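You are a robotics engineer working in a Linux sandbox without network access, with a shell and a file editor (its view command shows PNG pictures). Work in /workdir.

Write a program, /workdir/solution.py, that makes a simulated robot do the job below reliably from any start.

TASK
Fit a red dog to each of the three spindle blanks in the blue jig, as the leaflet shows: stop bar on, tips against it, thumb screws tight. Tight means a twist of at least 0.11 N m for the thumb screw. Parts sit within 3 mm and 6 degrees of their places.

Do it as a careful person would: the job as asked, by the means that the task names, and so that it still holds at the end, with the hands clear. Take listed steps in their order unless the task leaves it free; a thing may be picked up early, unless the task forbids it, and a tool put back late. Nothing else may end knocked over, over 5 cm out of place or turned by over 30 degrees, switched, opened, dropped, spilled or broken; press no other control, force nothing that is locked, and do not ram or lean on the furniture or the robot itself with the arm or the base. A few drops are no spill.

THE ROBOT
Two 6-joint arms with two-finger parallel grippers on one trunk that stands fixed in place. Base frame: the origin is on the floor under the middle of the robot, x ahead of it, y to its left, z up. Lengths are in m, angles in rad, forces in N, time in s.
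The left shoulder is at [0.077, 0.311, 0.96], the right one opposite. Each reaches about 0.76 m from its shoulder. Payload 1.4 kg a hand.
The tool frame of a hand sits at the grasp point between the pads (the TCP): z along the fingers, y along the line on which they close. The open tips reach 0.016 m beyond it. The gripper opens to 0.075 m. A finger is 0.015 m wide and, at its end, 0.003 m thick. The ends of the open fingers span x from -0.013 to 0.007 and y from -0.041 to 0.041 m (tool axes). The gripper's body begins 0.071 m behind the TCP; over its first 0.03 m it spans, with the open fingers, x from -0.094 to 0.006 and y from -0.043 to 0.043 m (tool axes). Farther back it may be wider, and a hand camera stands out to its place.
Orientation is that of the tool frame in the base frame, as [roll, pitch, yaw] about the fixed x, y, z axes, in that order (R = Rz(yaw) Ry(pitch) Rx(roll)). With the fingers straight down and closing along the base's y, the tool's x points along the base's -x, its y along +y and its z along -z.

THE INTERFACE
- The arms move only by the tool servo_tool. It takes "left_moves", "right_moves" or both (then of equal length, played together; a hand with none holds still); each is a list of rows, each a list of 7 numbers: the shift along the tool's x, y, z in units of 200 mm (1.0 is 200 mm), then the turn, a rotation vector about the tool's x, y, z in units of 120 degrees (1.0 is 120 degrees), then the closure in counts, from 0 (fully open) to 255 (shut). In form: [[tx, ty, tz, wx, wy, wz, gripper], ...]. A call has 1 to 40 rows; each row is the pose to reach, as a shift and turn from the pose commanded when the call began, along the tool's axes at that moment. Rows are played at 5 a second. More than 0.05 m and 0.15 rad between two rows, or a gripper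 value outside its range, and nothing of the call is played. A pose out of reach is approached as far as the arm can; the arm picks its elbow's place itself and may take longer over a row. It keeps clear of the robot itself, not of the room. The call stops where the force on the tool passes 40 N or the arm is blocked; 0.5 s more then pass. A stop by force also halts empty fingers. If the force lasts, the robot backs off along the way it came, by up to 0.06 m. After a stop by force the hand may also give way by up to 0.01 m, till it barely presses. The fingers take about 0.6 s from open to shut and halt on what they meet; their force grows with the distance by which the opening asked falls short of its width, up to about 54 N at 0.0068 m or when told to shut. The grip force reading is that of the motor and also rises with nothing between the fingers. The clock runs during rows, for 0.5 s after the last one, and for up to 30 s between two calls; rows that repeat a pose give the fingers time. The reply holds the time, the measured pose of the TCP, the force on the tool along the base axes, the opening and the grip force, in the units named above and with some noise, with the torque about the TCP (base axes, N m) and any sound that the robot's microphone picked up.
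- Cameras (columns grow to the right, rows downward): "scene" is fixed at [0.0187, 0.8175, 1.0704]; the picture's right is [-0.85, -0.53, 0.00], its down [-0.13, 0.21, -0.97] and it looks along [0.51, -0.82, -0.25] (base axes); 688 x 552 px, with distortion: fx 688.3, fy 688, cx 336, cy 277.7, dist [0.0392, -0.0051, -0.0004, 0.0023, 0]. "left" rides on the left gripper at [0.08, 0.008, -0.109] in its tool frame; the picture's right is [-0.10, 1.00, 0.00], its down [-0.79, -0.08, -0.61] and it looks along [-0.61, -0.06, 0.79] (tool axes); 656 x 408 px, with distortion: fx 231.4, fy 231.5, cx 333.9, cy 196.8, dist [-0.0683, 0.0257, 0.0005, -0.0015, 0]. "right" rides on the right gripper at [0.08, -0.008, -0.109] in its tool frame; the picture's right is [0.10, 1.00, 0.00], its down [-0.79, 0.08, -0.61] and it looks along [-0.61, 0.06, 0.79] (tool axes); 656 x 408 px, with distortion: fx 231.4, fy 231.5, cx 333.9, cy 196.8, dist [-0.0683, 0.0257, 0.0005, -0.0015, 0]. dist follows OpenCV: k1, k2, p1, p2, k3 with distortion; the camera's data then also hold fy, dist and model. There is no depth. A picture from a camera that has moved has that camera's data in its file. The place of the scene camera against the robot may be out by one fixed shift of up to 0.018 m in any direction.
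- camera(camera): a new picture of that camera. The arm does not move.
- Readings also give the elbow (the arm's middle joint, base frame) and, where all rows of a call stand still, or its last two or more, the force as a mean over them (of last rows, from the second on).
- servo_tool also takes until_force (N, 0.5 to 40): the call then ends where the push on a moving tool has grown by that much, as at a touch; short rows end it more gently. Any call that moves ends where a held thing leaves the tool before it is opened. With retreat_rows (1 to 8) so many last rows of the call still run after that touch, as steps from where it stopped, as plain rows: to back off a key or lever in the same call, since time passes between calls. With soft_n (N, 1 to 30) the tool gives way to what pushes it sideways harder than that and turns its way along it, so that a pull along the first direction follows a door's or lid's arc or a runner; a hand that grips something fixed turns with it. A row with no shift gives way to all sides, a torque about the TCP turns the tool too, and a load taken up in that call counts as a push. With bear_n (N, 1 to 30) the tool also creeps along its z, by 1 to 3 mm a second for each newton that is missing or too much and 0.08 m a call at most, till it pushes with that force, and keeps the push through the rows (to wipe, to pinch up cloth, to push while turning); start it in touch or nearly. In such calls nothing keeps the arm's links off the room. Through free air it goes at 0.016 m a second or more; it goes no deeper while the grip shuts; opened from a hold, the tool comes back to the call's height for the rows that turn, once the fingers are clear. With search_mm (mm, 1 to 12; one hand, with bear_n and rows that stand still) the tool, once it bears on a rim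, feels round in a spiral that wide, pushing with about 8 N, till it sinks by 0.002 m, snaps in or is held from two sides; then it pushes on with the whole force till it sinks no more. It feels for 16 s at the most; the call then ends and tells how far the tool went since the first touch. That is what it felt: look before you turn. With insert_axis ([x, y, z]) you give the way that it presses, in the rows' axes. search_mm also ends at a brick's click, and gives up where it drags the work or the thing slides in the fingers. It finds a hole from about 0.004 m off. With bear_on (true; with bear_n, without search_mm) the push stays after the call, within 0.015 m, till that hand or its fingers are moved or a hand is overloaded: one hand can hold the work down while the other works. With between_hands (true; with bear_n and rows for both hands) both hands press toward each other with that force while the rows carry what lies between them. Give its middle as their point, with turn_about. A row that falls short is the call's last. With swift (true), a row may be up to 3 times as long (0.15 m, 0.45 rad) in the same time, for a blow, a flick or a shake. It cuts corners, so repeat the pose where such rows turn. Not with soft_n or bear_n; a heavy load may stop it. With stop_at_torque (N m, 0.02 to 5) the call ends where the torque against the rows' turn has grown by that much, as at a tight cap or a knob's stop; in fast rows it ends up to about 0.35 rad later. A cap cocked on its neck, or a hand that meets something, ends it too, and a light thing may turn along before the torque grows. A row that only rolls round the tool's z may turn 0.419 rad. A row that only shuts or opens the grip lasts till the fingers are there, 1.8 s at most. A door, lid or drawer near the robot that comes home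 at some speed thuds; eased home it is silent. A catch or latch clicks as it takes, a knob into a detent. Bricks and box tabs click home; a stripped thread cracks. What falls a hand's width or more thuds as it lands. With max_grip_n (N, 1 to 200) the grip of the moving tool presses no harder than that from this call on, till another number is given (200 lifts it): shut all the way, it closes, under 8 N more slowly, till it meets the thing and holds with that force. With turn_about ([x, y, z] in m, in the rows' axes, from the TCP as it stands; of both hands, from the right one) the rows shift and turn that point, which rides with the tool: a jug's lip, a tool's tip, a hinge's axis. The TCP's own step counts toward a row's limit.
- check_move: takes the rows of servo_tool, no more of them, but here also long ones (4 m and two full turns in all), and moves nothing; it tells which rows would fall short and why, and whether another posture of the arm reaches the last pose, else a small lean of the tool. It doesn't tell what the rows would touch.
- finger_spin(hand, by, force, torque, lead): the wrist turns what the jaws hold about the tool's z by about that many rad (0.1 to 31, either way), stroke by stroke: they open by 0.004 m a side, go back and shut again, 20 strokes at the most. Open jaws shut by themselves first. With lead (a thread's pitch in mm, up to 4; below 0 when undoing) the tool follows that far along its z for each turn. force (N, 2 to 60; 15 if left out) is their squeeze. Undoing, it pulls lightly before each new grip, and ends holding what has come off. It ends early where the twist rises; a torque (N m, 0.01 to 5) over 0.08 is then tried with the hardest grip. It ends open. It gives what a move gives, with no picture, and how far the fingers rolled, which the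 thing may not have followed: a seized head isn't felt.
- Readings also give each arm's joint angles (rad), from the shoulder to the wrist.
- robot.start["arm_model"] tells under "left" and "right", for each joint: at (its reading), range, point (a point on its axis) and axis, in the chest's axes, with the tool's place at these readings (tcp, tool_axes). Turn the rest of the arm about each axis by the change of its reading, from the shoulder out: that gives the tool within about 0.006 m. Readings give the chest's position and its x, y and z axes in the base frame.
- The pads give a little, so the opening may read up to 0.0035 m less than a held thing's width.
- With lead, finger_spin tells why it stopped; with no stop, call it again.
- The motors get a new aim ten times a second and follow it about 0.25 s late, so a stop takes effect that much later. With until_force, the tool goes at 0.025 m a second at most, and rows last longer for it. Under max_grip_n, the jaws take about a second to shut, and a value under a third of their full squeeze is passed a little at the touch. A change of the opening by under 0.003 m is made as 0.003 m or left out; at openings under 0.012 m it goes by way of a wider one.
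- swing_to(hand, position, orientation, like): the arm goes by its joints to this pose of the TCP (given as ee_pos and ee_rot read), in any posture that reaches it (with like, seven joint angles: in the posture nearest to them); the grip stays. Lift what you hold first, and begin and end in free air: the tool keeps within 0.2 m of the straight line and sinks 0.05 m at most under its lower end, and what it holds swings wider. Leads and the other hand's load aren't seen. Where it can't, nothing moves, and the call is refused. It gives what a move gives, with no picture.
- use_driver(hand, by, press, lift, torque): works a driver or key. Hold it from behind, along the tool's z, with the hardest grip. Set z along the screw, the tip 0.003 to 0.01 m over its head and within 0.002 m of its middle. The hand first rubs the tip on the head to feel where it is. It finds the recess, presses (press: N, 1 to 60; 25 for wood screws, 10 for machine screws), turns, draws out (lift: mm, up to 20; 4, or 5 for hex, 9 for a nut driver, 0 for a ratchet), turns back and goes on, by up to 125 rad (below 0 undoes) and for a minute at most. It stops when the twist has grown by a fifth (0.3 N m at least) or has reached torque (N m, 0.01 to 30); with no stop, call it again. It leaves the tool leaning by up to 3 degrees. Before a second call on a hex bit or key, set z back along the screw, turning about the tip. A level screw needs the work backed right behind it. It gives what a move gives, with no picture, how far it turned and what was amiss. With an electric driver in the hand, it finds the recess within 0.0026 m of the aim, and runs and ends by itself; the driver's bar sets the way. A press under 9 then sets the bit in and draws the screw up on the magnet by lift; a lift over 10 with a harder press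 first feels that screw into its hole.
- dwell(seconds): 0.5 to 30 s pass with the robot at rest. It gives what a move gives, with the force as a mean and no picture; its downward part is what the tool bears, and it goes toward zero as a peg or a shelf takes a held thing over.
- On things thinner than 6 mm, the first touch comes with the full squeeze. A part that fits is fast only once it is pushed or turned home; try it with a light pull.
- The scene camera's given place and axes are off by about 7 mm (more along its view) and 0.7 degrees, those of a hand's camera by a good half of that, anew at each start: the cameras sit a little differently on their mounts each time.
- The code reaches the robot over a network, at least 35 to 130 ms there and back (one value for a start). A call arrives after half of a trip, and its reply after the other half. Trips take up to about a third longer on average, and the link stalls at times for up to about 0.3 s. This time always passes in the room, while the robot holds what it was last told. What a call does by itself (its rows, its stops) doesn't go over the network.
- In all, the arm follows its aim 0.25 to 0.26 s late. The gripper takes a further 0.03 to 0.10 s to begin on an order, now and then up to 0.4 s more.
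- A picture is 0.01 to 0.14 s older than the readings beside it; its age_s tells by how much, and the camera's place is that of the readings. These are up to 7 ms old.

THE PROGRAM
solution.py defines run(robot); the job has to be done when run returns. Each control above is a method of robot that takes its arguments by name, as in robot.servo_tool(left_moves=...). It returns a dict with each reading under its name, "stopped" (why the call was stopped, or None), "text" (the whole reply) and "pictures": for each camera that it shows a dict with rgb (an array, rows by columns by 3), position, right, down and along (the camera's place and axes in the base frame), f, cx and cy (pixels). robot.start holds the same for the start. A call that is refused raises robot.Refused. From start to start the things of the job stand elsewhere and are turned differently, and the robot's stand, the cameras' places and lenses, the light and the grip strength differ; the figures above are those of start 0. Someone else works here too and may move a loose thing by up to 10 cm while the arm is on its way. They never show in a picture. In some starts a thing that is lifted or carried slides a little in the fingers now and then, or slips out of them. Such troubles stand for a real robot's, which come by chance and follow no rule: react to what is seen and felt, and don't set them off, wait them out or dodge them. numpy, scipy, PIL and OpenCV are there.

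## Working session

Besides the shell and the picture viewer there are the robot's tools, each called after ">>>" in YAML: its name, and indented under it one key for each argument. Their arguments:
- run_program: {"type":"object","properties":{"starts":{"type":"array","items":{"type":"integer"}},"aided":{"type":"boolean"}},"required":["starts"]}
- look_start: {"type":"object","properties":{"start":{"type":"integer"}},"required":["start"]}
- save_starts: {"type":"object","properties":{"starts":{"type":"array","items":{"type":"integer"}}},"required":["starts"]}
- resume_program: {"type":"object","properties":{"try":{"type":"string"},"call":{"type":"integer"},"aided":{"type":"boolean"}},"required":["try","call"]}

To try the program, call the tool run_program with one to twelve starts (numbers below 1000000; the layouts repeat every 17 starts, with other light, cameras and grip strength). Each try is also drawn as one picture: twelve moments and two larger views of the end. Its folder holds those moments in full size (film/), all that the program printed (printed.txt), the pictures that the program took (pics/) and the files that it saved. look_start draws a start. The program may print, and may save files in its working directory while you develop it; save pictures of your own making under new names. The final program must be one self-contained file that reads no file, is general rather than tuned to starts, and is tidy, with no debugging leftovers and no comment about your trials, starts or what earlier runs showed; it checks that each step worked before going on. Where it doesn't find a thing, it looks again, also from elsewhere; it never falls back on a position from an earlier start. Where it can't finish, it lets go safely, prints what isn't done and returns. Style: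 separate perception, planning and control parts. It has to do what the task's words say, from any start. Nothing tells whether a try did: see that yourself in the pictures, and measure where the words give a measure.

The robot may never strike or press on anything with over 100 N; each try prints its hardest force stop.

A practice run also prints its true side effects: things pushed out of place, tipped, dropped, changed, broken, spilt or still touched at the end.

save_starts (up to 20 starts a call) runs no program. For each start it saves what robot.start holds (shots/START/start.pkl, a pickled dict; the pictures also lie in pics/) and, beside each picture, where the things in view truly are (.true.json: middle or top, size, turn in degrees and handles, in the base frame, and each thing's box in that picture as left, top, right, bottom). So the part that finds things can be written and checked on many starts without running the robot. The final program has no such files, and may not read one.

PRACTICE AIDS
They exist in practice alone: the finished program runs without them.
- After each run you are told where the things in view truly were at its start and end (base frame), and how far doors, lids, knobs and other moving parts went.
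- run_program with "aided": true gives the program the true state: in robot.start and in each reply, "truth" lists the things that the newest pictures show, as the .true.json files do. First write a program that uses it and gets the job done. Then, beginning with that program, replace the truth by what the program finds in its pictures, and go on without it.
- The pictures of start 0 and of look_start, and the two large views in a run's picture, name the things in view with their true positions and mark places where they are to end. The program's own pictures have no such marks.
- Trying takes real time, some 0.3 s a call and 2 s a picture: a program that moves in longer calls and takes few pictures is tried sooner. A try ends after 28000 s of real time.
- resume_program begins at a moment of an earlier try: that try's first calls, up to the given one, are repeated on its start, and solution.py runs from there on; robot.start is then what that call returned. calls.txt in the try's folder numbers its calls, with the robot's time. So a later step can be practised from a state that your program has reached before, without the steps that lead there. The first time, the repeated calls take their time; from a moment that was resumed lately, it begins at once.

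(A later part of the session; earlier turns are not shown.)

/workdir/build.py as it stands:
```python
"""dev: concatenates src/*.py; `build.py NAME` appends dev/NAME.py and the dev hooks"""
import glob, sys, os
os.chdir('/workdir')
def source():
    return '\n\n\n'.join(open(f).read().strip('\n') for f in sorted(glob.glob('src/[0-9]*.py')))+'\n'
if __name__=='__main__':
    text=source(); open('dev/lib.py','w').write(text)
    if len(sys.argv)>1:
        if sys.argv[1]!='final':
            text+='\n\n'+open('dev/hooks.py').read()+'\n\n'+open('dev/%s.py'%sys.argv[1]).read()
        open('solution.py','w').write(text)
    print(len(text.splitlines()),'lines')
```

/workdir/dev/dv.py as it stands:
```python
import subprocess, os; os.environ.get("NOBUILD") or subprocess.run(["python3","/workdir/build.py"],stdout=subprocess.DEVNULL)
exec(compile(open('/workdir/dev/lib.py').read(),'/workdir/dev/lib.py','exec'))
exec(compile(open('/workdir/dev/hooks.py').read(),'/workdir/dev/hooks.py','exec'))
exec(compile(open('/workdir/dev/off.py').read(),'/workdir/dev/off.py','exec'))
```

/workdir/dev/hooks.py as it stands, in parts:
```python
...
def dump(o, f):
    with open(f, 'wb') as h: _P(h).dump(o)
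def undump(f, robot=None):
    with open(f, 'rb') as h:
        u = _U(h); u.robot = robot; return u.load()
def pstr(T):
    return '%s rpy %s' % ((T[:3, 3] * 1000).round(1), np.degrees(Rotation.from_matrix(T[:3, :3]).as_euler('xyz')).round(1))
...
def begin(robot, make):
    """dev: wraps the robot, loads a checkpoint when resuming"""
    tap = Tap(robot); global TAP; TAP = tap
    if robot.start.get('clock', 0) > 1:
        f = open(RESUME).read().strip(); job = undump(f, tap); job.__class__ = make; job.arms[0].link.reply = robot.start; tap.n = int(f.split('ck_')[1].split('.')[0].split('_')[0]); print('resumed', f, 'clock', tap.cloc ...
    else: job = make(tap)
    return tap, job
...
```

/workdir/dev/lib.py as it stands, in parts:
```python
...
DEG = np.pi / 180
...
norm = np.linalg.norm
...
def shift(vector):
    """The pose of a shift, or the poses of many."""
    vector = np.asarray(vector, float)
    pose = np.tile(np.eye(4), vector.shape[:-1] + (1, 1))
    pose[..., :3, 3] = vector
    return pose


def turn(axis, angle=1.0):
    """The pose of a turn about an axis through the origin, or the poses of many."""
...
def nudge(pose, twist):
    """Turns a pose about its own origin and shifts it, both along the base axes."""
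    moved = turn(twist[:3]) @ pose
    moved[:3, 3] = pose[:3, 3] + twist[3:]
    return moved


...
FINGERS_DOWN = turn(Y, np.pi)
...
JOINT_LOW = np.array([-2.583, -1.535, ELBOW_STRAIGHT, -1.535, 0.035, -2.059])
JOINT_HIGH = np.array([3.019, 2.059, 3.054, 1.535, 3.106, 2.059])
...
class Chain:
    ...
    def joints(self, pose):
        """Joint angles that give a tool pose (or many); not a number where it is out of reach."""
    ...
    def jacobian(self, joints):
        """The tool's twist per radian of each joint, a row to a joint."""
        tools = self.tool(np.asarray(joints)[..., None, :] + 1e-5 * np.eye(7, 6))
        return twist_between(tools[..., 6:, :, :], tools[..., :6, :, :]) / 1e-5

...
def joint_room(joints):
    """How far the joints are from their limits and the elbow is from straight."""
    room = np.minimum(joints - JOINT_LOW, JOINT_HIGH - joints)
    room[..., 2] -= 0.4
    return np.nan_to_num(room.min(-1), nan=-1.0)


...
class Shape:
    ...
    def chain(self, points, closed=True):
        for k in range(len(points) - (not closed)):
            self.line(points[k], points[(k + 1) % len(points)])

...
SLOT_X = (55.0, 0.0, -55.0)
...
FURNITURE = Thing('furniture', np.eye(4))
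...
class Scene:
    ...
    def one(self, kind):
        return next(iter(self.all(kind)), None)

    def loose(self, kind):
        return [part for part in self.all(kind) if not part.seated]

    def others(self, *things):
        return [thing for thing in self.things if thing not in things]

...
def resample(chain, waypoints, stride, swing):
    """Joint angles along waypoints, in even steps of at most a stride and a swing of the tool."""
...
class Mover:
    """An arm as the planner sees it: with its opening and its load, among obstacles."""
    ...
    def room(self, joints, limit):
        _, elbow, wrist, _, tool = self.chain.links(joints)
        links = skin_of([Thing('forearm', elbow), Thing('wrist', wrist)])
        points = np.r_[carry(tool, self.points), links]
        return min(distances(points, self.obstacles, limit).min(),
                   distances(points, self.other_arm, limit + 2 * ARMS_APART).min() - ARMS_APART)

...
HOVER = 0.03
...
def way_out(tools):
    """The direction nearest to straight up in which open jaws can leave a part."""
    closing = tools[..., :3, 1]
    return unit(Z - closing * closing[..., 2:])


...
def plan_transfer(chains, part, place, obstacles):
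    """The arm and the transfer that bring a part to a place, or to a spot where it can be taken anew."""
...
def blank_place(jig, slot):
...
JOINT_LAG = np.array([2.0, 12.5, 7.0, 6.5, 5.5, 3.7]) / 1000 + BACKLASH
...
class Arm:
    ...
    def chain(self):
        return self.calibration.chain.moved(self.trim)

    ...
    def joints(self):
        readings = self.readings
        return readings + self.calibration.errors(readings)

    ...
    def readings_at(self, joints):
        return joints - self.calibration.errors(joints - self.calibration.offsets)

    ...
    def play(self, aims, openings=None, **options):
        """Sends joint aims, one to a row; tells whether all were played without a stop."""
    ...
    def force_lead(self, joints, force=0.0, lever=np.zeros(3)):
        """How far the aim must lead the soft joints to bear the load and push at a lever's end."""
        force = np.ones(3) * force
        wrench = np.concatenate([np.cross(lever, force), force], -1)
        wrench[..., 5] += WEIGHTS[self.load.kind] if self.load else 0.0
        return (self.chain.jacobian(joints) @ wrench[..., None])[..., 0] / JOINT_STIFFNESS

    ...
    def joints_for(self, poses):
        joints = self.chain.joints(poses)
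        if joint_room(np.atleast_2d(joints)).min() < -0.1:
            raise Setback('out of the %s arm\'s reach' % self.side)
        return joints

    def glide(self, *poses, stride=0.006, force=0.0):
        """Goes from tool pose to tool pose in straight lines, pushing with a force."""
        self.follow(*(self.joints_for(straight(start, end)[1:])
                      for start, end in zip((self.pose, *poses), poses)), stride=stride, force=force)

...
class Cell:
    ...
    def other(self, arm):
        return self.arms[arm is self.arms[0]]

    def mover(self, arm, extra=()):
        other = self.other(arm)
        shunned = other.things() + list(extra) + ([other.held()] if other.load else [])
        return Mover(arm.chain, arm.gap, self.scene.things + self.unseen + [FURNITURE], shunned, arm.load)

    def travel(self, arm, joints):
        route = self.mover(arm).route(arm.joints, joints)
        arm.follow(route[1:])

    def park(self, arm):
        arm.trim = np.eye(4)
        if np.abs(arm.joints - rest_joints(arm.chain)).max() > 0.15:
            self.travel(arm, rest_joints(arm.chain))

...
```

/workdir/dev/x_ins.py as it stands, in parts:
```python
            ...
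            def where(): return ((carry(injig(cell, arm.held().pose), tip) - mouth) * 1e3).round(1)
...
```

```bash
cd /workdir && head -120 runs/031_start5/printed.txt | cut -c1-170
```

```text
resumed /workdir/runs/030_start5/ck_425_far_thumb_screw.pkl clock 874.0
#425 strokes left 12.47 20
#434 stroke 8 20 0.0213 (0.06) [-2.   0.   0.6]
#438 depth 7.148
#440 stroke 8 20 0.0213 (0.01) [-1.1  0.1  1.8]
#444 depth 7.527
#446 stroke 8 20 0.021 (0.04) [-3.6 -0.1  2.2]
#450 depth 7.834
#452 stroke 8 20 0.021 (0.01) [-0.6 -0.8  2.6]
#456 depth 8.071
#458 stroke 8 20 0.0213 (0.06) [-1.8  0.4  0.1]
#462 depth 8.548
#464 stroke 8 20 0.0213 (-0.02) [-2.1  0.2  1.2]
#468 depth 8.755
#470 stroke 8 20 0.0213 (0.04) [1.4 0.1 2.1]
#474 depth 9.017
#476 stroke 8 20 0.0213 (0.07) [-3.9 -0.6  1.9]
#480 depth 9.526
#482 stroke 8 20 0.0213 (0.06) [-0.2 -0.5  0.7]
#486 depth 9.671
#488 stroke 8 20 0.021 (0.06) [-1.  -0.8  1.6]
#492 depth 10.02
#494 stroke 8 20 0.0213 (-0.02) [ 0.9 -0.5  1.9]
#498 depth 10.27
#500 stroke 8 20 0.0213 (0) [-1.1  0.3  1.5]
#504 depth 10.69
#506 stroke 8 20 0.0213 (0.02) [-0.9  0.2  0.3]
#510 depth 10.89
#512 stroke 8 20 0.0213 (0.04) [-3.9 -0.5  1.6]
#516 depth 11.25
#518 stroke 8 20 0.0213 (0.02) [-3.6 -0.2  1.5]
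#522 depth 11.47
#524 stroke 8 20 0.0213 (0.02) [-1.9 -0.1  3.2]
#528 depth 11.84
#530 stroke 8 20 0.0213 (0.03) [ 0.2 -0.4  1.1]
#534 depth 12.13
#536 stroke 8 20 0.0213 (0.03) [-0.1 -1.2  2. ]
#540 depth 12.45
#542 stroke 8 20 0.0213 (0.08) [-0.2 -0.2  1.7]
#546 depth 12.77
#548 stroke 8 20 0.0213 (0.06) [-2.8  0.1  1.3]
#552 depth 12.85
#554 stroke 8 20 0.0213 (0.12) [-1.7 -0.5  1.2]
#558 depth 12.86
#561 stroke 27 9 0.0206 (0.25 0.26) [ 1.5 -1.4  1.7]
#565 depth 12.98
checkpoint 566 tightening_the_far_thumb_screw clock 1180.8 cpu 13
#573 adopt screw 0.7762 373 [342.7 448.2 753.4] rpy [ 68.2  88.3 -47.2]
#573 plan left 1.024 True [8.7 0.  2.6] rpy [180. -66. 180.] (-0.39 0.45 2.28 0.17 1.9 0.67)
#579 approach rot [-0.04  0.13 -0.31] mm [-1.29 -0.09  2.94]
#580 gap 0.0206 0.0218
#582 hold ((0.93 73) (0.67 36) (0.89 73) (0.93 73)) rot [-0.05  0.16 -0.12] mm [ 1.47 -0.06  1.5 ]
#593 tip miss [-0.35  1.51 -5.61] [-0.94  0.34  0.  ] (-0 1.15 1.37 0.33 0.3 1.8)
#601 tip miss [-2.58 -2.09  0.26] [-0.94  0.34  0.  ] (-0 1.17 1.4 0.17 0.2 1.87)
#609 tip miss [-0.77 -0.46 -0.5 ] [-0.94 -0.34  0.  ] (-0 1.15 1.36 0.35 0.28 1.76)
#617 tip miss [ 3.28 -1.14  1.16] [-0.5   0.87  0.  ] (-0.01 1.21 1.41 -0.02 0.14 2.07)
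#625 tip miss [-0.65  0.64 -4.56] [-0.94  0.34  0.  ] (-0.01 1.18 1.41 0.12 0.2 1.91)
#631 confirm screw True rot [ 3.15  0.12 -0.  ] mm [ 0.11 -0.22 -0.04]
checkpoint 631 middle_thumb_screw clock 1275.0 cpu 27
#631 strokes left 17.24 25
#640 stroke 8 25 0.0213 (-0.01) [ 0.2 -1.2 -0.3]
#644 depth 7.123
#646 stroke 8 25 0.0213 (0.03) [-1.4 -0.1  1.7]
#650 depth 7.828
#652 stroke 8 25 0.0213 (0.02) [-2.7 -0.1  0.8]
#656 depth 8.143
#658 stroke 8 25 0.0213 (0.05) [1.3 0.6 1.4]
#662 depth 8.614
#664 stroke 8 25 0.0213 (0.02) [-0.1  0.6  1.9]
#668 depth 8.932
#670 stroke 8 25 0.0213 (0.04) [-1.4 -0.4  1. ]
#674 depth 9.149
#676 stroke 8 25 0.0213 (0.07) [-1.   0.1  1.9]
#680 depth 9.701
#682 stroke 8 25 0.0213 (0.04) [-1.6  0.4  2. ]
#686 depth 9.812
#688 stroke 8 25 0.021 (0.04) [-1.1 -0.4  1.4]
#692 depth 10.45
#694 stroke 8 25 0.0213 (0.01) [-1.6  0.1  1.5]
#698 depth 10.59
#700 stroke 8 25 0.0213 (0) [-0.9  0.   1.1]
#704 depth 11.55
#706 stroke 8 25 0.0213 (-0.02) [-0.5  0.4  3.7]
#710 depth 11.91
#712 stroke 8 25 0.0213 (0.03) [ 0.9 -0.1  1.6]
#716 depth 12.23
#718 stroke 8 25 0.0213 (0) [-0.9  0.7  1.2]
#722 depth 12.72
#724 stroke 8 25 0.0213 (0.12) [-0.6 -1.   1.5]
#728 depth 13.21
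#733 stroke 27 17 0.021 (0.25 0.28) [-2.  -0.2  1.3]
#737 depth 13.08
checkpoint 738 tightening_the_middle_thumb_screw clock 1534.3 cpu 35
#745 adopt screw 0.7275 348 [508.2 194.9 751.9] rpy [-1.4 89.  41.7]
#745 plan left 0.7791 False [-8.8  0.   2.1] rpy [180.  84. 180.] (0.13 1.16 0.97 1.08 1.5 0.88)
#751 approach rot [0.03 0.26 0.02] mm [-1.06  0.23 -0.77]
#752 gap 0.0206 0.0218
#754 hold ((0.75 126) (0.73 124) (0.63 134) (0.66 128)) rot [-0.06  0.75  0.63] mm [-0.93 -0.01 -0.47]
#754 aside
#766 adopt screw 0.5754 345 [353.7  96.2 750.2] rpy [   0.2   89.6 -134.4]
#766 plan left 1.152 True [9.4 0.  6. ] rpy [180. -48. 180.] (0.85 0.68 1.95 0.59 2.28 1.66)
#772 approach rot [ 0.34  0.36 -0.3 ] mm [-0.98  1.19 -1.41]
#773 gap 0.0206 0.0218
#775 hold ((1 35) (0.79 34) (0.92 52) (1 25)) rot [ 0.22 19.11  0.2 ] mm [-0.38 -0.07  1.45]
#775 aside
#787 adopt screw 0.6207 302 [357.8 106.  753. ] rpy [   2.4   70.2 -135. ]
#787 plan left 0.4116 True [-3.8  0.   5.9] rpy [180.  36. 180.] (0.97 0.79 1.98 0.46 2.14 -1.4)
#793 approach rot [ 0.31  0.2  -0.01] mm [-0.74 -1.07  1.07]
#794 gap 0.0206 0.0218
#796 hold ((0.68 102) (0.72 103) (0.9 101) (0.69 103)) rot [ 1.84  0.53 -1.49] mm [ 0.37 -0.35  0.78]
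#807 tip miss [-1.34  0.99 -4.53] [-0.93  0.38  0.  ] (0.23 0.72 1.46 0.85 0.91 -1.58)
#815 tip miss [-1.61  1.06 -2.58] [-0.93  0.38  0.  ] (0.23 0.71 1.48 0.83 0.91 -1.58)
#823 tip miss [-1.23  0.61 -3.66] [-0.95 -0.31  0.  ] (0.27 0.72 1.43 0.86 0.98 -1.55)
#831 tip miss [-1.29  2.19 -5.03] [-0.47  0.88  0.  ] (0.2 0.79 1.37 0.94 0.84 -1.61)
#839 tip miss [-1.24  1.25 -4.72] [-0.93  0.38  0.  ] (0.21 0.74 1.46 0.85 0.85 -1.61)
near thumb screw: the screw does not find its hole
checkpoint 840 setback clock 1723.1 cpu 85
#843 hold ((0.79 115) (0.8 115) (0.88 112) (0.59 117)) rot [-0.23 -0.24  0.24] mm [ 5.05 -0.03 -4.7 ]
#844 hold ((0.88 111) (0.88 115) (0.88 114) (0.88 114)) rot [ 0.07 -0.21 -0.05] mm [-1.61 -0.14  2.31]
#857 tip miss [ 0.46 -0.94 -5.9 ] [-0.93  0.38  0.  ] (0.22 0.75 1.43 0.87 0.87 -1.58)
```

View /workdir/runs/031_start5/film.png

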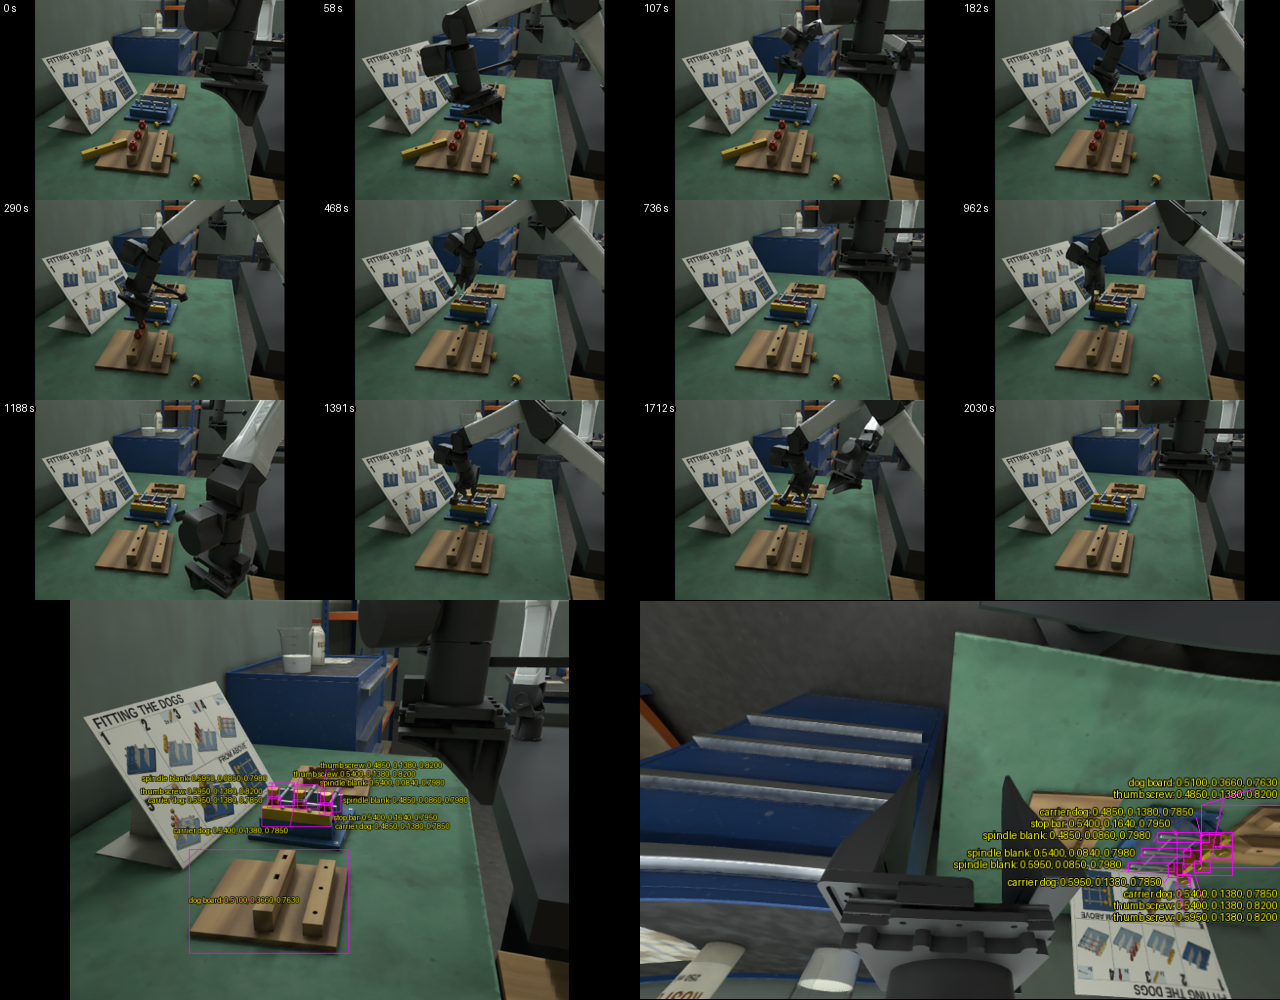

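```bash
cd /workdir && awk '/checkpoint 272/,/checkpoint 346/' runs/030_start0/printed.txt | cut -c1-190; echo; awk '/checkpoint 198/,/checkpoint 383/' runs/030_start5/printed.txt | cut -c1-190
```

```text
checkpoint 272 middle_blank clock 534.8 cpu 153
#280 adopt blank 0.4598 443 [ 607.5 -210.5  770.3] rpy [140.1  90.   34.4]
#280 plan right 1.245 True [ 7.9  0.  -5.3] rpy [180. -72. 180.] (0.18 1.11 1.01 0.73 1.38 -1.11)
#286 approach rot [0.   0.09 0.15] mm [-1.12  0.47 -0.15]
#287 gap 0.007 0.008
#289 hold ((0.74 125) (0.71 125) (0.77 128) (0.54 128)) rot [-0.17 10.96 -0.4 ] mm [6.99 0.59 0.24]
#301 slid rot [ 2.21 -0.32  0.36] mm [-0.2  -3.51  1.71] [ 1.7 -3.7  2.9]
#304 slid rot [ 2.23 -0.21  0.32] mm [-0.22 -3.4   1.86] [-1.3 -6.2 -0.6]
#307 slid rot [ 2.42 -0.31  0.52] mm [-0.26 -3.28  2.01] [-1.7 -8.3 -0.6]
near blank: the blank does not slide up to the bar
checkpoint 307 setback clock 602.1 cpu 174
#312 hold ((0.78 124) (0.78 124) (0.76 128) (0.72 123)) rot [ 0.06 -0.92  0.14] mm [ 0.27 -0.04 -1.46]
#314 hold ((0.81 127) (0.68 126) (0.65 124) (0.73 122)) rot [ 0.1  -2.22  0.28] mm [-0.8  -0.24 -1.45]
#315 hold ((0.79 127) (0.77 127) (0.77 127) (0.78 125)) rot [-0.    0.03 -0.01] mm [ 0.04 -0.03 -0.15]
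#315 aside
#328 adopt blank 0.2273 453 [287.2 -43.3 768.5] rpy [ -0.4 -67.8   1. ]
#328 adopt blank 0.1174 169 [ 518.8 -160.6  768.9] rpy [-178.5   89.5 -108.3]
#328 adopt blank 0.07343 69 [ 555.  -212.6  770.9] rpy [   0.1   89.4 -105.5]
#328 adopt blank 0.1323 90 [ 613.  -185.9  768.4] rpy [   0.3   89.7 -106. ]
#328 adopt blank 0.5902 449 [283.  -42.4 745.8] rpy [ -0.   88.4 179.9]
near blank: the blank is not where it was
checkpoint 328 setback clock 645.4 cpu 190
#337 adopt blank 0.6368 455 [283.1 -42.7 745.7] rpy [   0.8   89.2 -179.8]
#337 plan right 2.088 True [13.1  0.  -6.3] rpy [180. -78. 180.] (0.82 0.6 2.02 0.41 1.7 0.82)
near blank: no clear path
checkpoint 337 setback clock 663.0 cpu 205
#346 adopt blank 0.6561 450 [282.7 -42.7 744.9] rpy [   0.6   89.1 -180. ]
#346 plan right 2.851 True [13.1  0.  -6.3] rpy [180. -78. 180.] (0.82 0.6 2.02 0.41 1.7 0.82)
near blank: no clear path
checkpoint 346 setback clock 687.6 cpu 217

checkpoint 198 near_dog clock 390.6 cpu 109
#206 adopt blank 0.6328 423 [ 543.4 -181.8  769.1] rpy [ -2.3  89.6 -90.3]
#206 plan left 2.138 True [-11.    0.  -14.2] rpy [ 0. 48.  0.] (0.78 1.23 0.98 0.08 1.36 -0.86)
#213 approach rot [ 0.13  0.2  -0.33] mm [-2.04 -1.29 -1.29]
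#214 gap 0.007 0.008
#216 hold ((0.75 68) (0.6 68) (0.79 61) (0.5 50)) rot [0.05 1.14 0.07] mm [-1.08 -0.12 -1.22]
#228 slid rot [-1.77  0.32  1.51] mm [-1.58 -0.56  0.8 ] [ 1.  -3.1  1.4]
#233 confirm blank True rot [-0.3   0.01 -0.13] mm [ 0.24  3.19 -0.03]
far blank: the blank is not seated
checkpoint 233 setback clock 458.8 cpu 127
#244 adopt blank 0.6161 369 [605.6  67.8 798. ] rpy [91.1 72.7 -1. ]
checkpoint 244 far_blank clock 483.4 cpu 133
#252 adopt blank 0.6511 384 [ 492.2 -183.7  770. ] rpy [-164.8   89.9  107.4]
#252 plan right 1.313 True [10.  0. -5.] rpy [180. -54. 180.] (0.14 0.85 1.5 0.74 0.94 -1.45)
#258 approach rot [-0.12  0.6  -0.16] mm [-2.1  -0.64 -3.53]
#259 gap 0.007 0.008
#261 hold ((0.88 91) (0.69 85) (0.89 91) (0.55 94)) rot [-0.05 -0.25 -0.06] mm [-1.23 -0.01 -6.17]
#261 aside
#273 adopt blank 0.1146 422 [261.8 -47.1 781.5] rpy [   0.2   89.8 -179.9]
#273 adopt blank 0.08044 90 [ 490.5 -155.7  768.1] rpy [-2.7 89.1 95.7]
#273 adopt blank 0.08827 65 [ 539.7 -157.4  769.8] rpy [179.4  88.5  95. ]
#273 adopt blank 0.1024 127 [ 156.7 -127.   754.4] rpy [ -0.9  89.1 -58.7]
#273 adopt blank 0.2353 312 [537.9  35.1 806.2] rpy [-178.9   87.8 -175. ]
#273 adopt blank 0.2275 230 [195.6  68.9 738.5] rpy [-179.9   82.6   83.5]
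#273 adopt blank 0.6366 399 [277.4 -43.9 746.6] rpy [  0.1  88.4 179.9]
middle blank: the blank is not where it was
checkpoint 273 setback clock 561.6 cpu 168
#282 adopt blank 0.4502 444 [274.9 -43.9 745.5] rpy [  0.1  89.  179.8]
#282 plan left 3.167 True [13.1  0.  -7.6] rpy [180. -84. 180.] (0.94 0.83 1.58 0.69 1.62 0.93)
#289 approach rot [-0.04 -0.01  0.17] mm [-1.09  1.07  3.31]
#290 gap 0.007 0.008
#292 hold ((0.77 147) (0.74 149) (0.67 151) (0.55 136)) rot [0.01 0.77 0.06] mm [0.61 0.04 1.01]
#292 aside
#304 adopt blank 0.4339 455 [294.4  44.2 749.2] rpy [ -26.2  -89.  -108.8]
#304 adopt blank 0.07258 149 [ 495.6 -216.4  771.6] rpy [-1.6 86.8 93.6]
#304 adopt blank 0.1618 30 [ 544.8 -212.4  762.2] rpy [  0.1  87.  -82.4]
#304 adopt blank 0.06452 155 [183.7   9.8 755.7] rpy [-177.    87.2  105.4]
#304 adopt blank 0.1045 201 [158.4 129.  746.7] rpy [179.5  87.2 -35.6]
#304 adopt blank 0.39 453 [293.9  45.2 750.2] rpy [ 0.8 88.2 47.3]
#304 adopt blank 0.4595 452 [296.1  46.2 749.6] rpy [ 1.5 89.  46.9]
middle blank: the blank is not where it was
checkpoint 304 setback clock 641.4 cpu 198
#313 adopt blank 0.5029 453 [294.8  46.7 746.2] rpy [ 1.4 88.9 47. ]
#313 plan left 1.791 True [-13.1   0.  -12.4] rpy [ 0. 84.  0.] (0.79 0.6 2 0.55 1.67 1.59)
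#319 approach rot [-0.15  0.65 -0.43] mm [-3.18 -0.61  5.61]
#320 gap 0.007 0.008
#322 hold ((0.86 115) (0.9 117) (0.78 116) (0.72 115)) rot [-0.04 -0.4  -0.37] mm [-2.62 -0.34  5.14]
#334 slid rot [-0.63  0.09  0.03] mm [ 0.1   2.04 -0.06] [-0.3 -4.   2.7]
#339 confirm blank True rot [-0.9   0.03 -0.52] mm [0.12 1.95 0.15]
middle blank: the blank is not seated
checkpoint 339 setback clock 710.1 cpu 211
#349 adopt blank 0.6491 337 [550.4  68.8 798. ] rpy [-178.5   89.9   89.3]
checkpoint 349 middle_blank clock 727.8 cpu 217
#357 adopt blank 0.5906 442 [ 591.9 -178.8  770.4] rpy [ -3.6  89.9 -91.3]
#357 plan right 1.366 True [ 7.9  0.  -5.3] rpy [180. -72. 180.] (0.23 1.07 1.07 0.76 1.3 -1.38)
#363 approach rot [-0.06  0.11 -0.17] mm [-0.19 -0.19 -0.5 ]
#364 gap 0.007 0.008
#366 hold ((0.87 130) (0.88 128) (0.82 126) (0.5 124)) rot [ 0.1  -0.15  0.3 ] mm [0.61 0.13 0.23]
#378 slid rot [0.04 0.29 0.11] mm [-0.05 -1.    0.72] [-1.5 -5.2  0.9]
#383 confirm blank True rot [-0.   0.  -0.2] mm [0.08 0.44 0.13]
checkpoint 383 near_blank clock 798.9 cpu 240
```

```bash
cd /workdir && cat > /tmp/d1.py <<'EOF'
exec(open('/workdir/dev/dv.py').read())
job = undump('/workdir/runs/030_start0/ck_337_setback.pkl')
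arm = job.arms[1]
part = job.scene.loose('blank')[-1]; print(pstr(part.pose))
place = blank_place(job.scene.one('jig'), SLOT_X[2])
k, tr = plan_transfer([a.calibration.chain for a in job.arms], part, place, job.scene.others(part) + [FURNITURE])
arm = job.arms[k]; end = arm.joints_for(shift(HOVER * way_out(tr.tool)) @ tr.tool)
print(k, arm.joints, end, arm.gap, job.other(arm).joints)
m = job.mover(arm)
print(m.room(arm.joints, .05), m.room(end, .05))
for t in m.obstacles + m.other_arm:
    mm = Mover(arm.chain, arm.gap, [t], [])
    print(t.kind, round(mm.room(arm.joints, .1), 4), round(mm.room(end, .1), 4))
def raised_(joints, angle): return np.clip(joints + [0, -angle, 0, angle, 0, 0], JOINT_LOW + 0.05, JOINT_HIGH - 0.05)
for l in (0, .12, .3):
    path = resample(arm.chain, [arm.joints, raised_(arm.joints, l), raised_(end, l), end], .012, .08)
    print(l, np.array([m.room(j, .05) for j in path]) * 1e3)
EOF
python3 /tmp/d1.py
```

```text
[283.3 -42.6 745.7] rpy [   0.7   89.2 -179.9]
1 [ 0.61  0.81  1.62  1.15  0.63 -1.6 ] [0.82 0.52 1.99 0.52 1.7  0.82] 0.0598 [-0.51  0.07  1.72  1.39  1.58 -0.51]
0.04645173024046878 0.008958245671093268
screw 0.1 0.1
screw 0.1 0.1
screw 0.1 0.1
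blank board 0.073 0.1
dog board 0.1 0.1
jig 0.0781 0.0849
leaflet 0.1 0.1
bar 0.0986 0.1
dog 0.1 0.1
dog 0.1 0.1
dog 0.1 0.0977
blank 0.1 0.1
blank 0.1 0.1
blank 0.0511 0.0354
furniture 0.0465 0.009
finger+ 0.1 0.1
finger- 0.1 0.1
hand 0.1 0.1
camera 0.1 0.1
upper arm 0.1 0.1
forearm 0.1 0.1
wrist 0.1 0.1
0 [46.45 42.45 38.69 32.32 26.45 22.48 19.63 19.35 19.93 20.54 21.51 23.54 25.57 26.95 27.34 27.8  28.12 28.49 28.9  29.34 29.75 28.48 24.87 19.84 15.63 12.29  9.85  8.34
  7.76  8.13  8.96]
0.12 [46.45 50.   50.   50.   50.   50.   50.   50.   50.   50.   50.   50.   50.   50.   50.   50.   50.   50.   50.   50.   50.   50.   42.5  34.8  30.73 24.75 20.79 17.36
 13.84  9.95  6.76  5.82  3.04  0.43  1.9   4.53  6.89  8.96]
0.3 [46.45 50.   50.   50.   50.   50.   50.   50.   50.   50.   50.   50.   50.   50.   50.   50.   50.   49.67 48.78 48.14 47.76 47.65 47.82 48.3  49.1  50.   50.   50.
 50.   50.   50.   50.   50.   50.   50.   48.2  44.69 40.84 36.71 32.4  26.11 15.64 12.03  6.05  2.86  1.89  4.53  6.88  8.96]
```

```bash
cd /workdir && cat > dev/x_settle.py <<'EOF'
def run(robot):
    tap, job = begin(robot, Job); rng = np.random.default_rng(1); L = []
    try:
        for arm, spots in ((job.arms[0], [(0.36, 0.35, 0.86), (0.52, 0.3, 0.87)]), (job.arms[1], [(0.36, -0.35, 0.86), (0.53, -0.3, 0.87)])):
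            for spot in spots:
                base = shift(spot) @ turn(Y, -15 * DEG) @ turn(Z, np.pi * 0.75 * arm.chain.sign) @ FINGERS_DOWN
                if joint_room(arm.chain.joints(base)) < 0.05: base = shift(spot) @ turn(Y, -15 * DEG) @ FINGERS_DOWN
                job.travel(arm, arm.joints_for(base))
                for k in range(12):
                    pose = nudge(base, np.r_[rng.normal(0, 0.02, 3), rng.normal(0, 0.002, 2), -0.012 * (k % 3)])
                    arm.glide(pose); target = arm.joints_for(pose); errs = []
                    for it in range(4):
                        error = target - arm.joints; errs.append(norm((arm.pose - pose)[:3, 3]) * 1e3)
                        lever = norm(arm.chain.jacobian(target)[:, 3:], axis=1)
                        moving = np.abs(error) * lever > 0.0004
                        onward = np.sign(error) == arm.senses
                        fresh = arm.readings_at(target) + arm.force_lead(target) + np.sign(error) * JOINT_LAG
                        aim = np.where(moving, np.where(onward, arm.aim + error, fresh), arm.aim)
                        before = arm.joints; old = arm.aim.copy(); senses = arm.senses.copy()
                        arm.senses = np.where(moving, np.sign(error), arm.senses)
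                        arm.play([aim] * 2)
                        L.append((arm.side, spot[0], k, it, error, senses, moving, aim - old, arm.joints - before, aim - arm.readings))
                    print(arm.side, spot[0], k, np.array(errs + [norm((arm.pose - pose)[:3, 3]) * 1e3]))
            job.park(arm)
    except Exception: traceback.print_exc(file=sys.stdout)
    pickle.dump(L, open('settle.pkl', 'wb'))
EOF
python3 build.py x_settle && echo /workdir/runs/030_start5/ck_425_far_thumb_screw.pkl > dev/resume.txt
```

```text
2700 lines
```

>>> resume_program:
  try: "030_start5"
  call: 425

```text
start 5: the program ran to its end; ended at 1150 s after 246 calls; force stops 0; side effects: none; picture: runs/032_start5/film.png
truly, at the start (base frame, m): stop bar middle [0.603, 0.409, 0.761], turned 136.0 degrees; carrier dog middle [0.504, 0.426, 0.784], turned -84.0 degrees; spindle blank middle [0.491, -0.168, 0.77], turned 168.0 degrees; carrier dog middle [0.51, 0.366, 0.784], turned -84.0 degrees; spindle blank middle [0.541, -0.165, 0.77], turned 94.0 degrees; carrier dog middle [0.516, 0.306, 0.784], turned -84.0 degrees; spindle blank middle [0.591, -0.161, 0.77], turned 21.0 degrees; thumb screw middle [0.324, 0.468, 0.751], turned 157.0 degrees; thumb screw middle [0.403, 0.38, 0.753], turned -124.0 degrees; thumb screw middle [0.485, 0.204, 0.751], turned -44.0 degrees; dog board middle [0.51, 0.366, 0.763], turned -84.0 degrees; blank board middle [0.541, -0.165, 0.755], turned -86.0 degrees
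truly, at the end (base frame, m): stop bar middle [0.54, 0.165, 0.795], turned 90.0 degrees; carrier dog middle [0.595, 0.138, 0.785], turned -91.0 degrees; spindle blank middle [0.54, 0.087, 0.798], turned 0.0 degrees; carrier dog middle [0.485, 0.138, 0.785], turned -90.0 degrees; spindle blank middle [0.595, 0.085, 0.798], turned -180.0 degrees; carrier dog middle [0.54, 0.139, 0.785], turned -90.0 degrees; spindle blank middle [0.485, 0.085, 0.798], turned 0.0 degrees; thumb screw middle [0.324, 0.468, 0.751], turned 157.0 degrees; thumb screw middle [0.595, 0.138, 0.826], turned 102.0 degrees; thumb screw middle [0.485, 0.204, 0.751], turned -44.0 degrees; dog board middle [0.51, 0.366, 0.763], turned -84.0 degrees
resumed /workdir/runs/030_start5/ck_425_far_thumb_screw.pkl clock 874.0
left 0.36 0 [2.53 1.36 1.95 1.48 2.62]
left 0.36 1 [1.15 1.59 2.28 1.92 1.66]
left 0.36 2 [1.7  1.63 2.22 1.04 2.71]
left 0.36 3 [1.43 3.85 2.48 2.72 1.13]
left 0.36 4 [2.56 1.07 2.23 1.74 0.69]
left 0.36 5 [2.92 2.71 1.43 1.36 0.49]
left 0.36 6 [1.25 1.58 1.26 1.79 2.08]
left 0.36 7 [1.2  0.5  2.31 2.08 1.71]
left 0.36 8 [3.06 3.15 1.76 2.08 3.43]
left 0.36 9 [1.96 2.54 2.42 1.28 2.97]
left 0.36 10 [2.43 1.83 4.52 4.02 1.39]
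left 0.36 11 [2.36 1.81 1.95 2.98 1.99]
left 0.52 0 [2.06 1.2  0.91 1.81 3.  ]
left 0.52 1 [2.41 1.91 4.25 2.42 1.05]
left 0.52 2 [2.56 3.14 0.7  1.01 2.21]
left 0.52 3 [1.69 2.07 1.38 1.97 0.54]
left 0.52 4 [1.69 2.38 0.51 1.49 0.66]
left 0.52 5 [2.07 7.01 2.71 1.45 2.35]
left 0.52 6 [1.42 0.79 0.91 0.91 1.1 ]
left 0.52 7 [2.38 2.61 3.52 2.16 3.34]
left 0.52 8 [1.81 1.81 2.3  1.12 1.93]
left 0.52 9 [1.96 2.69 2.28 1.49 0.83]
left 0.52 10 [1.61 2.03 1.8  2.46 2.73]
left 0.52 11 [0.7  1.3  0.8  1.69 0.78]
right 0.36 0 [1.16 0.99 3.51 1.28 1.03]
right 0.36 1 [2.23 0.43 1.91 0.85 1.1 ]
right 0.36 2 [2.58 2.28 2.34 2.96 0.85]
right 0.36 3 [1.51 1.74 3.68 2.51 1.1 ]
right 0.36 4 [1.05 0.91 2.75 1.61 1.17]
right 0.36 5 [1.66 1.04 0.42 1.24 0.96]
right 0.36 6 [1.2  1.12 4.02 2.43 1.63]
right 0.36 7 [2.69 3.39 1.74 1.13 1.72]
right 0.36 8 [1.34 1.68 1.21 3.4  2.63]
right 0.36 9 [1.04 1.77 2.36 0.94 1.46]
right 0.36 10 [1.8  3.79 1.13 3.25 3.35]
right 0.36 11 [2.05 0.56 0.61 1.28 1.35]
right 0.53 0 [1.24 0.25 4.64 0.58 3.03]
right 0.53 1 [2.18 2.23 1.3  1.29 0.91]
right 0.53 2 [3.11 3.55 2.8  2.39 0.76]
right 0.53 3 [1.02 2.83 0.93 1.13 1.6 ]
right 0.53 4 [3.6  1.17 2.93 2.7  2.41]
right 0.53 5 [1.27 0.59 0.58 2.13 3.27]
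right 0.53 6 [1.52 0.79 1.08 4.32 0.4 ]
right 0.53 7 [2.96 2.98 1.39 1.96 2.06]
right 0.53 8 [1.87 0.88 0.53 2.52 2.78]
right 0.53 9 [3.08 2.37 2.62 1.66 2.98]
right 0.53 10 [2.95 1.94 4.59 1.87 2.83]
right 0.53 11 [3.18 1.45 1.26 0.77 0.89]
```

```bash
cd /workdir && cat > /tmp/d2.py <<'EOF'
import pickle, numpy as np
np.set_printoptions(precision=1, suppress=True, linewidth=200)
L = pickle.load(open('/workdir/runs/032_start5/settle.pkl', 'rb'))
err = np.array([l[4] for l in L]) * 1e3; sen = np.array([l[5] for l in L]); mov = np.array([l[6] for l in L]); da = np.array([l[7] for l in L]) * 1e3; dq = np.array([l[8] for l in L]) * 1e3; lead = np.array([l[9] for l in L]) * 1e3
for j in range(5):
    print('joint', j + 1)
    on = mov[:, j] & (np.sign(err[:, j]) == sen[:, j]); rev = mov[:, j] & ~on; still = ~mov[:, j]
    for name, m in (('onward', on), ('reverse', rev), ('still', still)):
        s = np.where(mov[m, j], np.sign(err[m, j]), sen[m, j])
        print('  %-8s n %3d  |err| %.1f  moved %.1f±%.1f  after %.1f±%.1f  nomove %.2f lead %.1f±%.1f' % (name, m.sum(), np.abs(err[m, j]).mean(), (dq[m, j] * s).mean(), (dq[m, j] * s).std(), ((dq - err)[m, j] * s).mean(), ((dq - err)[m, j] * s).std(), (np.abs(dq[m, j]) < 0.3).mean(), (lead[m, j] * s).mean(), (lead[m, j] * s).std()))
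for j in (1, 2, 3):
    print('joint', j + 1)
    for k in range(100, 140): print(L[k][2], L[k][3], 'err %5.1f sense %d daim %6.1f dq %5.1f lead %5.1f' % (err[k, j], sen[k, j], da[k, j], dq[k, j], lead[k, j]))
EOF
python3 /tmp/d2.py
```

```text
joint 1
  onward   n  70  |err| 2.3  moved 2.8±2.3  after 0.4±1.8  nomove 0.09 lead 6.4±2.1
  reverse  n  39  |err| 2.7  moved 1.4±1.5  after -1.3±1.6  nomove 0.10 lead 5.3±1.6
  still    n  83  |err| 0.6  moved 0.5±1.5  after 0.5±1.7  nomove 0.20 lead 4.8±1.8
joint 2
  onward   n  64  |err| 4.0  moved 5.8±4.7  after 1.8±3.5  nomove 0.05 lead 16.5±3.9
  reverse  n 109  |err| 4.4  moved 4.8±4.9  after 0.4±4.7  nomove 0.05 lead 13.3±4.7
  still    n  19  |err| 0.5  moved 3.7±2.1  after 3.9±2.2  nomove 0.05 lead 11.5±3.2
joint 3
  onward   n  61  |err| 4.8  moved 9.6±7.0  after 4.8±5.5  nomove 0.05 lead 8.2±5.4
  reverse  n 107  |err| 6.0  moved 6.3±5.3  after 0.3±5.7  nomove 0.02 lead 7.3±5.7
  still    n  24  |err| 0.5  moved 4.2±5.0  after 4.1±5.1  nomove 0.04 lead 4.4±4.9
joint 4
  onward   n  37  |err| 4.2  moved 8.7±6.0  after 4.5±5.0  nomove 0.08 lead 6.9±4.4
  reverse  n 101  |err| 5.6  moved 7.8±5.3  after 2.2±4.3  nomove 0.03 lead 4.7±4.3
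  still    n  54  |err| 0.8  moved 2.4±3.7  after 2.7±3.5  nomove 0.04 lead 4.4±3.5
joint 5
  onward   n  17  |err| 3.4  moved 5.8±2.5  after 2.4±2.4  nomove 0.00 lead 7.5±2.7
  reverse  n  53  |err| 3.7  moved 4.4±2.3  after 0.7±2.2  nomove 0.06 lead 5.8±2.2
  still    n 122  |err| 1.3  moved 1.2±1.8  after 1.7±1.7  nomove 0.18 lead 5.1±1.7
joint 2
1 0 err  -5.7 sense 1 daim  -27.4 dq  -6.8 lead -12.6
1 1 err   1.1 sense -1 daim    0.0 dq  -6.3 lead  -6.3
1 2 err   7.4 sense -1 daim   27.4 dq   9.5 lead  11.7
1 3 err  -2.1 sense 1 daim  -27.4 dq  -0.7 lead -15.1
2 0 err  -6.3 sense 1 daim  -27.4 dq   2.2 lead -22.1
2 1 err  -8.5 sense -1 daim   -8.5 dq -16.6 lead -14.2
2 2 err   8.0 sense -1 daim   35.9 dq  10.8 lead  10.9
2 3 err  -2.8 sense 1 daim  -27.4 dq   2.1 lead -18.6
3 0 err  -4.8 sense -1 daim   -4.8 dq -14.5 lead  -8.8
3 1 err   9.7 sense -1 daim   32.2 dq  15.0 lead   8.4
3 2 err  -5.3 sense 1 daim  -27.4 dq  -3.7 lead -15.3
3 3 err  -1.7 sense -1 daim   -1.7 dq  -3.4 lead -13.7
4 0 err  -2.6 sense 1 daim  -27.4 dq  -0.8 lead -15.4
4 1 err  -1.8 sense -1 daim   -1.8 dq  -3.7 lead -13.5
4 2 err   2.0 sense -1 daim   29.2 dq   6.5 lead   9.1
4 3 err  -4.6 sense 1 daim  -27.4 dq  -4.5 lead -13.8
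5 0 err  -7.1 sense 1 daim  -27.4 dq  -4.9 lead -15.9
5 1 err  -2.2 sense -1 daim   -2.2 dq  -3.9 lead -14.3
5 2 err   1.7 sense -1 daim   29.6 dq   6.1 lead   9.3
5 3 err  -4.5 sense 1 daim  -27.4 dq  -5.3 lead -12.9
6 0 err   1.4 sense -1 daim   27.4 dq  -0.2 lead  15.2
6 1 err   1.5 sense 1 daim    1.5 dq   9.4 lead   7.4
6 2 err  -7.9 sense 1 daim  -28.9 dq  -5.1 lead -16.4
6 3 err  -2.8 sense -1 daim   -2.8 dq  -6.4 lead -12.9
7 0 err  -0.0 sense 1 daim    0.0 dq   4.1 lead   9.5
7 1 err  -4.2 sense 1 daim  -27.4 dq  -6.9 lead -10.9
7 2 err   2.7 sense -1 daim   27.4 dq  -2.0 lead  18.4
7 3 err   4.7 sense 1 daim    4.7 dq   9.7 lead  13.4
8 0 err  -2.0 sense 1 daim  -27.4 dq   0.4 lead -16.0
8 1 err  -2.3 sense -1 daim   -2.3 dq  -3.9 lead -14.5
8 2 err   1.5 sense -1 daim   29.7 dq   2.9 lead  12.3
8 3 err  -1.4 sense 1 daim  -27.4 dq  -0.7 lead -14.4
9 0 err  -0.2 sense -1 daim    0.0 dq  -1.9 lead -12.0
9 1 err   1.7 sense -1 daim   27.4 dq   3.8 lead  11.6
9 2 err  -2.1 sense 1 daim  -27.4 dq   2.1 lead -17.8
9 3 err  -4.2 sense -1 daim   -4.2 dq  -2.1 lead -19.9
10 0 err   1.4 sense -1 daim   27.4 dq   9.0 lead   6.2
10 1 err  -7.6 sense 1 daim  -27.4 dq  -0.6 lead -20.7
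10 2 err  -7.0 sense -1 daim   -7.0 dq -10.7 lead -17.0
10 3 err   3.7 sense -1 daim   34.4 dq   5.1 lead  12.3
joint 3
1 0 err  -1.1 sense 1 daim  -15.2 dq   1.1 lead  -9.7
1 1 err  -2.1 sense -1 daim   -2.1 dq  -1.7 lead -10.1
1 2 err  -0.4 sense -1 daim    0.0 dq  -2.5 lead  -7.7
1 3 err   2.0 sense -1 daim   17.3 dq   3.0 lead   6.6
2 0 err  -0.3 sense -1 daim    0.0 dq  -6.9 lead  -1.0
2 1 err   6.6 sense -1 daim   15.2 dq   7.2 lead   7.0
2 2 err  -0.6 sense 1 daim    0.0 dq   4.8 lead   2.1
2 3 err  -5.4 sense 1 daim  -15.2 dq  -8.2 lead  -4.8
3 0 err   1.2 sense -1 daim   15.2 dq  10.9 lead  -2.1
3 1 err  -9.7 sense 1 daim  -15.2 dq  -4.1 lead -13.4
3 2 err  -5.7 sense -1 daim   -5.7 dq -18.8 lead  -0.1
3 3 err  13.1 sense -1 daim   20.9 dq  11.3 lead   9.5
4 0 err   2.2 sense -1 daim   15.2 dq   2.8 lead   6.9
4 1 err  -0.7 sense 1 daim    0.0 dq   1.8 lead   5.1
4 2 err  -2.5 sense 1 daim  -15.2 dq  -2.0 lead  -8.2
4 3 err  -0.5 sense -1 daim    0.0 dq  -1.5 lead  -6.6
5 0 err   2.8 sense 1 daim    2.8 dq   2.1 lead  11.1
5 1 err   0.7 sense 1 daim    0.0 dq   4.0 lead   7.1
5 2 err  -3.3 sense 1 daim  -18.0 dq  -5.2 lead  -5.7
5 3 err   1.9 sense -1 daim   15.2 dq   2.7 lead   6.9
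6 0 err   1.4 sense -1 daim   15.2 dq   6.7 lead   2.2
6 1 err  -5.3 sense 1 daim  -15.2 dq  -2.4 lead -10.7
6 2 err  -3.0 sense -1 daim   -3.0 dq  -9.0 lead  -4.6
6 3 err   6.0 sense -1 daim   18.2 dq   4.2 lead   9.4
7 0 err  -7.2 sense 1 daim  -15.2 dq  -2.5 lead -12.3
7 1 err  -4.6 sense -1 daim   -4.6 dq  -9.0 lead  -7.9
7 2 err   4.3 sense -1 daim   19.8 dq   7.5 lead   4.5
7 3 err  -3.1 sense 1 daim  -15.2 dq  -3.1 lead  -7.7
8 0 err  -1.3 sense -1 daim   -1.3 dq  -7.1 lead  -3.0
8 1 err   5.8 sense -1 daim   16.5 dq   6.0 lead   7.5
8 2 err  -0.2 sense 1 daim    0.0 dq   8.3 lead  -0.9
8 3 err  -8.4 sense 1 daim  -15.2 dq  -5.2 lead -10.9
9 0 err   4.1 sense -1 daim   15.2 dq   1.5 lead  10.2
9 1 err   2.6 sense 1 daim    2.6 dq   8.2 lead   4.6
9 2 err  -5.6 sense 1 daim  -17.8 dq -11.2 lead  -2.0
9 3 err   5.6 sense -1 daim   15.2 dq  -2.0 lead  15.3
10 0 err   3.9 sense 1 daim    3.9 dq   9.7 lead   5.6
10 1 err  -5.8 sense 1 daim  -19.1 dq -10.7 lead  -2.8
10 2 err   4.9 sense -1 daim   15.2 dq   0.7 lead  11.8
10 3 err   4.2 sense 1 daim    4.2 dq   9.0 lead   6.9
joint 4
1 0 err  -0.6 sense -1 daim    0.0 dq  -3.3 lead  -4.2
1 1 err   2.6 sense -1 daim   13.8 dq   5.8 lead   3.8
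1 2 err  -3.1 sense 1 daim  -13.8 dq  -2.4 lead  -7.6
1 3 err  -0.7 sense -1 daim    0.0 dq  -5.3 lead  -2.3
2 0 err  -3.4 sense 1 daim  -13.8 dq  -5.8 lead  -4.6
2 1 err   2.3 sense -1 daim   13.8 dq   2.5 lead   6.9
2 2 err  -0.1 sense 1 daim    0.0 dq  -2.2 lead   8.9
2 3 err   2.0 sense 1 daim    2.0 dq   2.8 lead   8.2
3 0 err  -0.3 sense 1 daim    0.0 dq  -4.8 lead  11.4
3 1 err   4.5 sense 1 daim    4.5 dq   2.8 lead  13.0
3 2 err   1.7 sense 1 daim    1.7 dq  17.8 lead  -3.1
3 3 err -16.1 sense 1 daim  -20.0 dq -13.7 lead  -9.3
4 0 err  -0.9 sense -1 daim    0.0 dq  -3.7 lead  -4.1
4 1 err   2.8 sense -1 daim   13.8 dq  11.0 lead  -1.4
4 2 err  -8.2 sense 1 daim  -13.8 dq  -8.8 lead  -6.3
4 3 err   0.7 sense -1 daim    0.0 dq  -1.6 lead  -4.6
5 0 err  -3.6 sense -1 daim   -3.6 dq  -4.3 lead  -9.8
5 1 err   0.7 sense -1 daim    0.0 dq  -3.9 lead  -5.8
5 2 err   4.7 sense -1 daim   17.4 dq   8.8 lead   2.7
5 3 err  -4.2 sense 1 daim  -13.8 dq  -4.8 lead  -6.3
6 0 err  -6.9 sense 1 daim  -13.8 dq -11.3 lead  -2.5
6 1 err   4.4 sense -1 daim   13.8 dq   6.5 lead   4.6
6 2 err  -2.1 sense 1 daim  -13.8 dq  -4.0 lead  -5.0
6 3 err   1.9 sense -1 daim   13.8 dq   3.2 lead   5.6
7 0 err   2.6 sense -1 daim   13.8 dq   3.8 lead   5.6
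7 1 err  -1.2 sense 1 daim    0.0 dq   5.4 lead   0.3
7 2 err  -6.6 sense 1 daim  -13.8 dq  -7.9 lead  -5.5
7 3 err   1.4 sense -1 daim    0.0 dq   3.0 lead  -8.6
8 0 err   4.0 sense -1 daim   13.8 dq   6.3 lead   4.6
8 1 err  -2.3 sense 1 daim  -13.8 dq  -6.1 lead  -3.0
8 2 err   3.8 sense -1 daim   13.8 dq   0.2 lead  10.4
8 3 err   3.6 sense 1 daim    3.6 dq   7.5 lead   6.5
9 0 err  -3.6 sense 1 daim  -13.8 dq  -4.8 lead  -5.7
9 1 err   1.1 sense -1 daim    0.0 dq  -3.0 lead  -2.8
9 2 err   4.1 sense -1 daim   13.8 dq  10.6 lead   0.4
9 3 err  -6.4 sense 1 daim  -13.8 dq   0.2 lead -13.6
10 0 err  -1.7 sense -1 daim   -1.7 dq  -8.1 lead  -2.2
10 1 err   6.5 sense -1 daim   15.5 dq  13.1 lead   0.2
10 2 err  -6.6 sense 1 daim  -13.8 dq  -8.5 lead  -4.9
10 3 err   1.8 sense -1 daim   13.8 dq   5.6 lead   3.0
```

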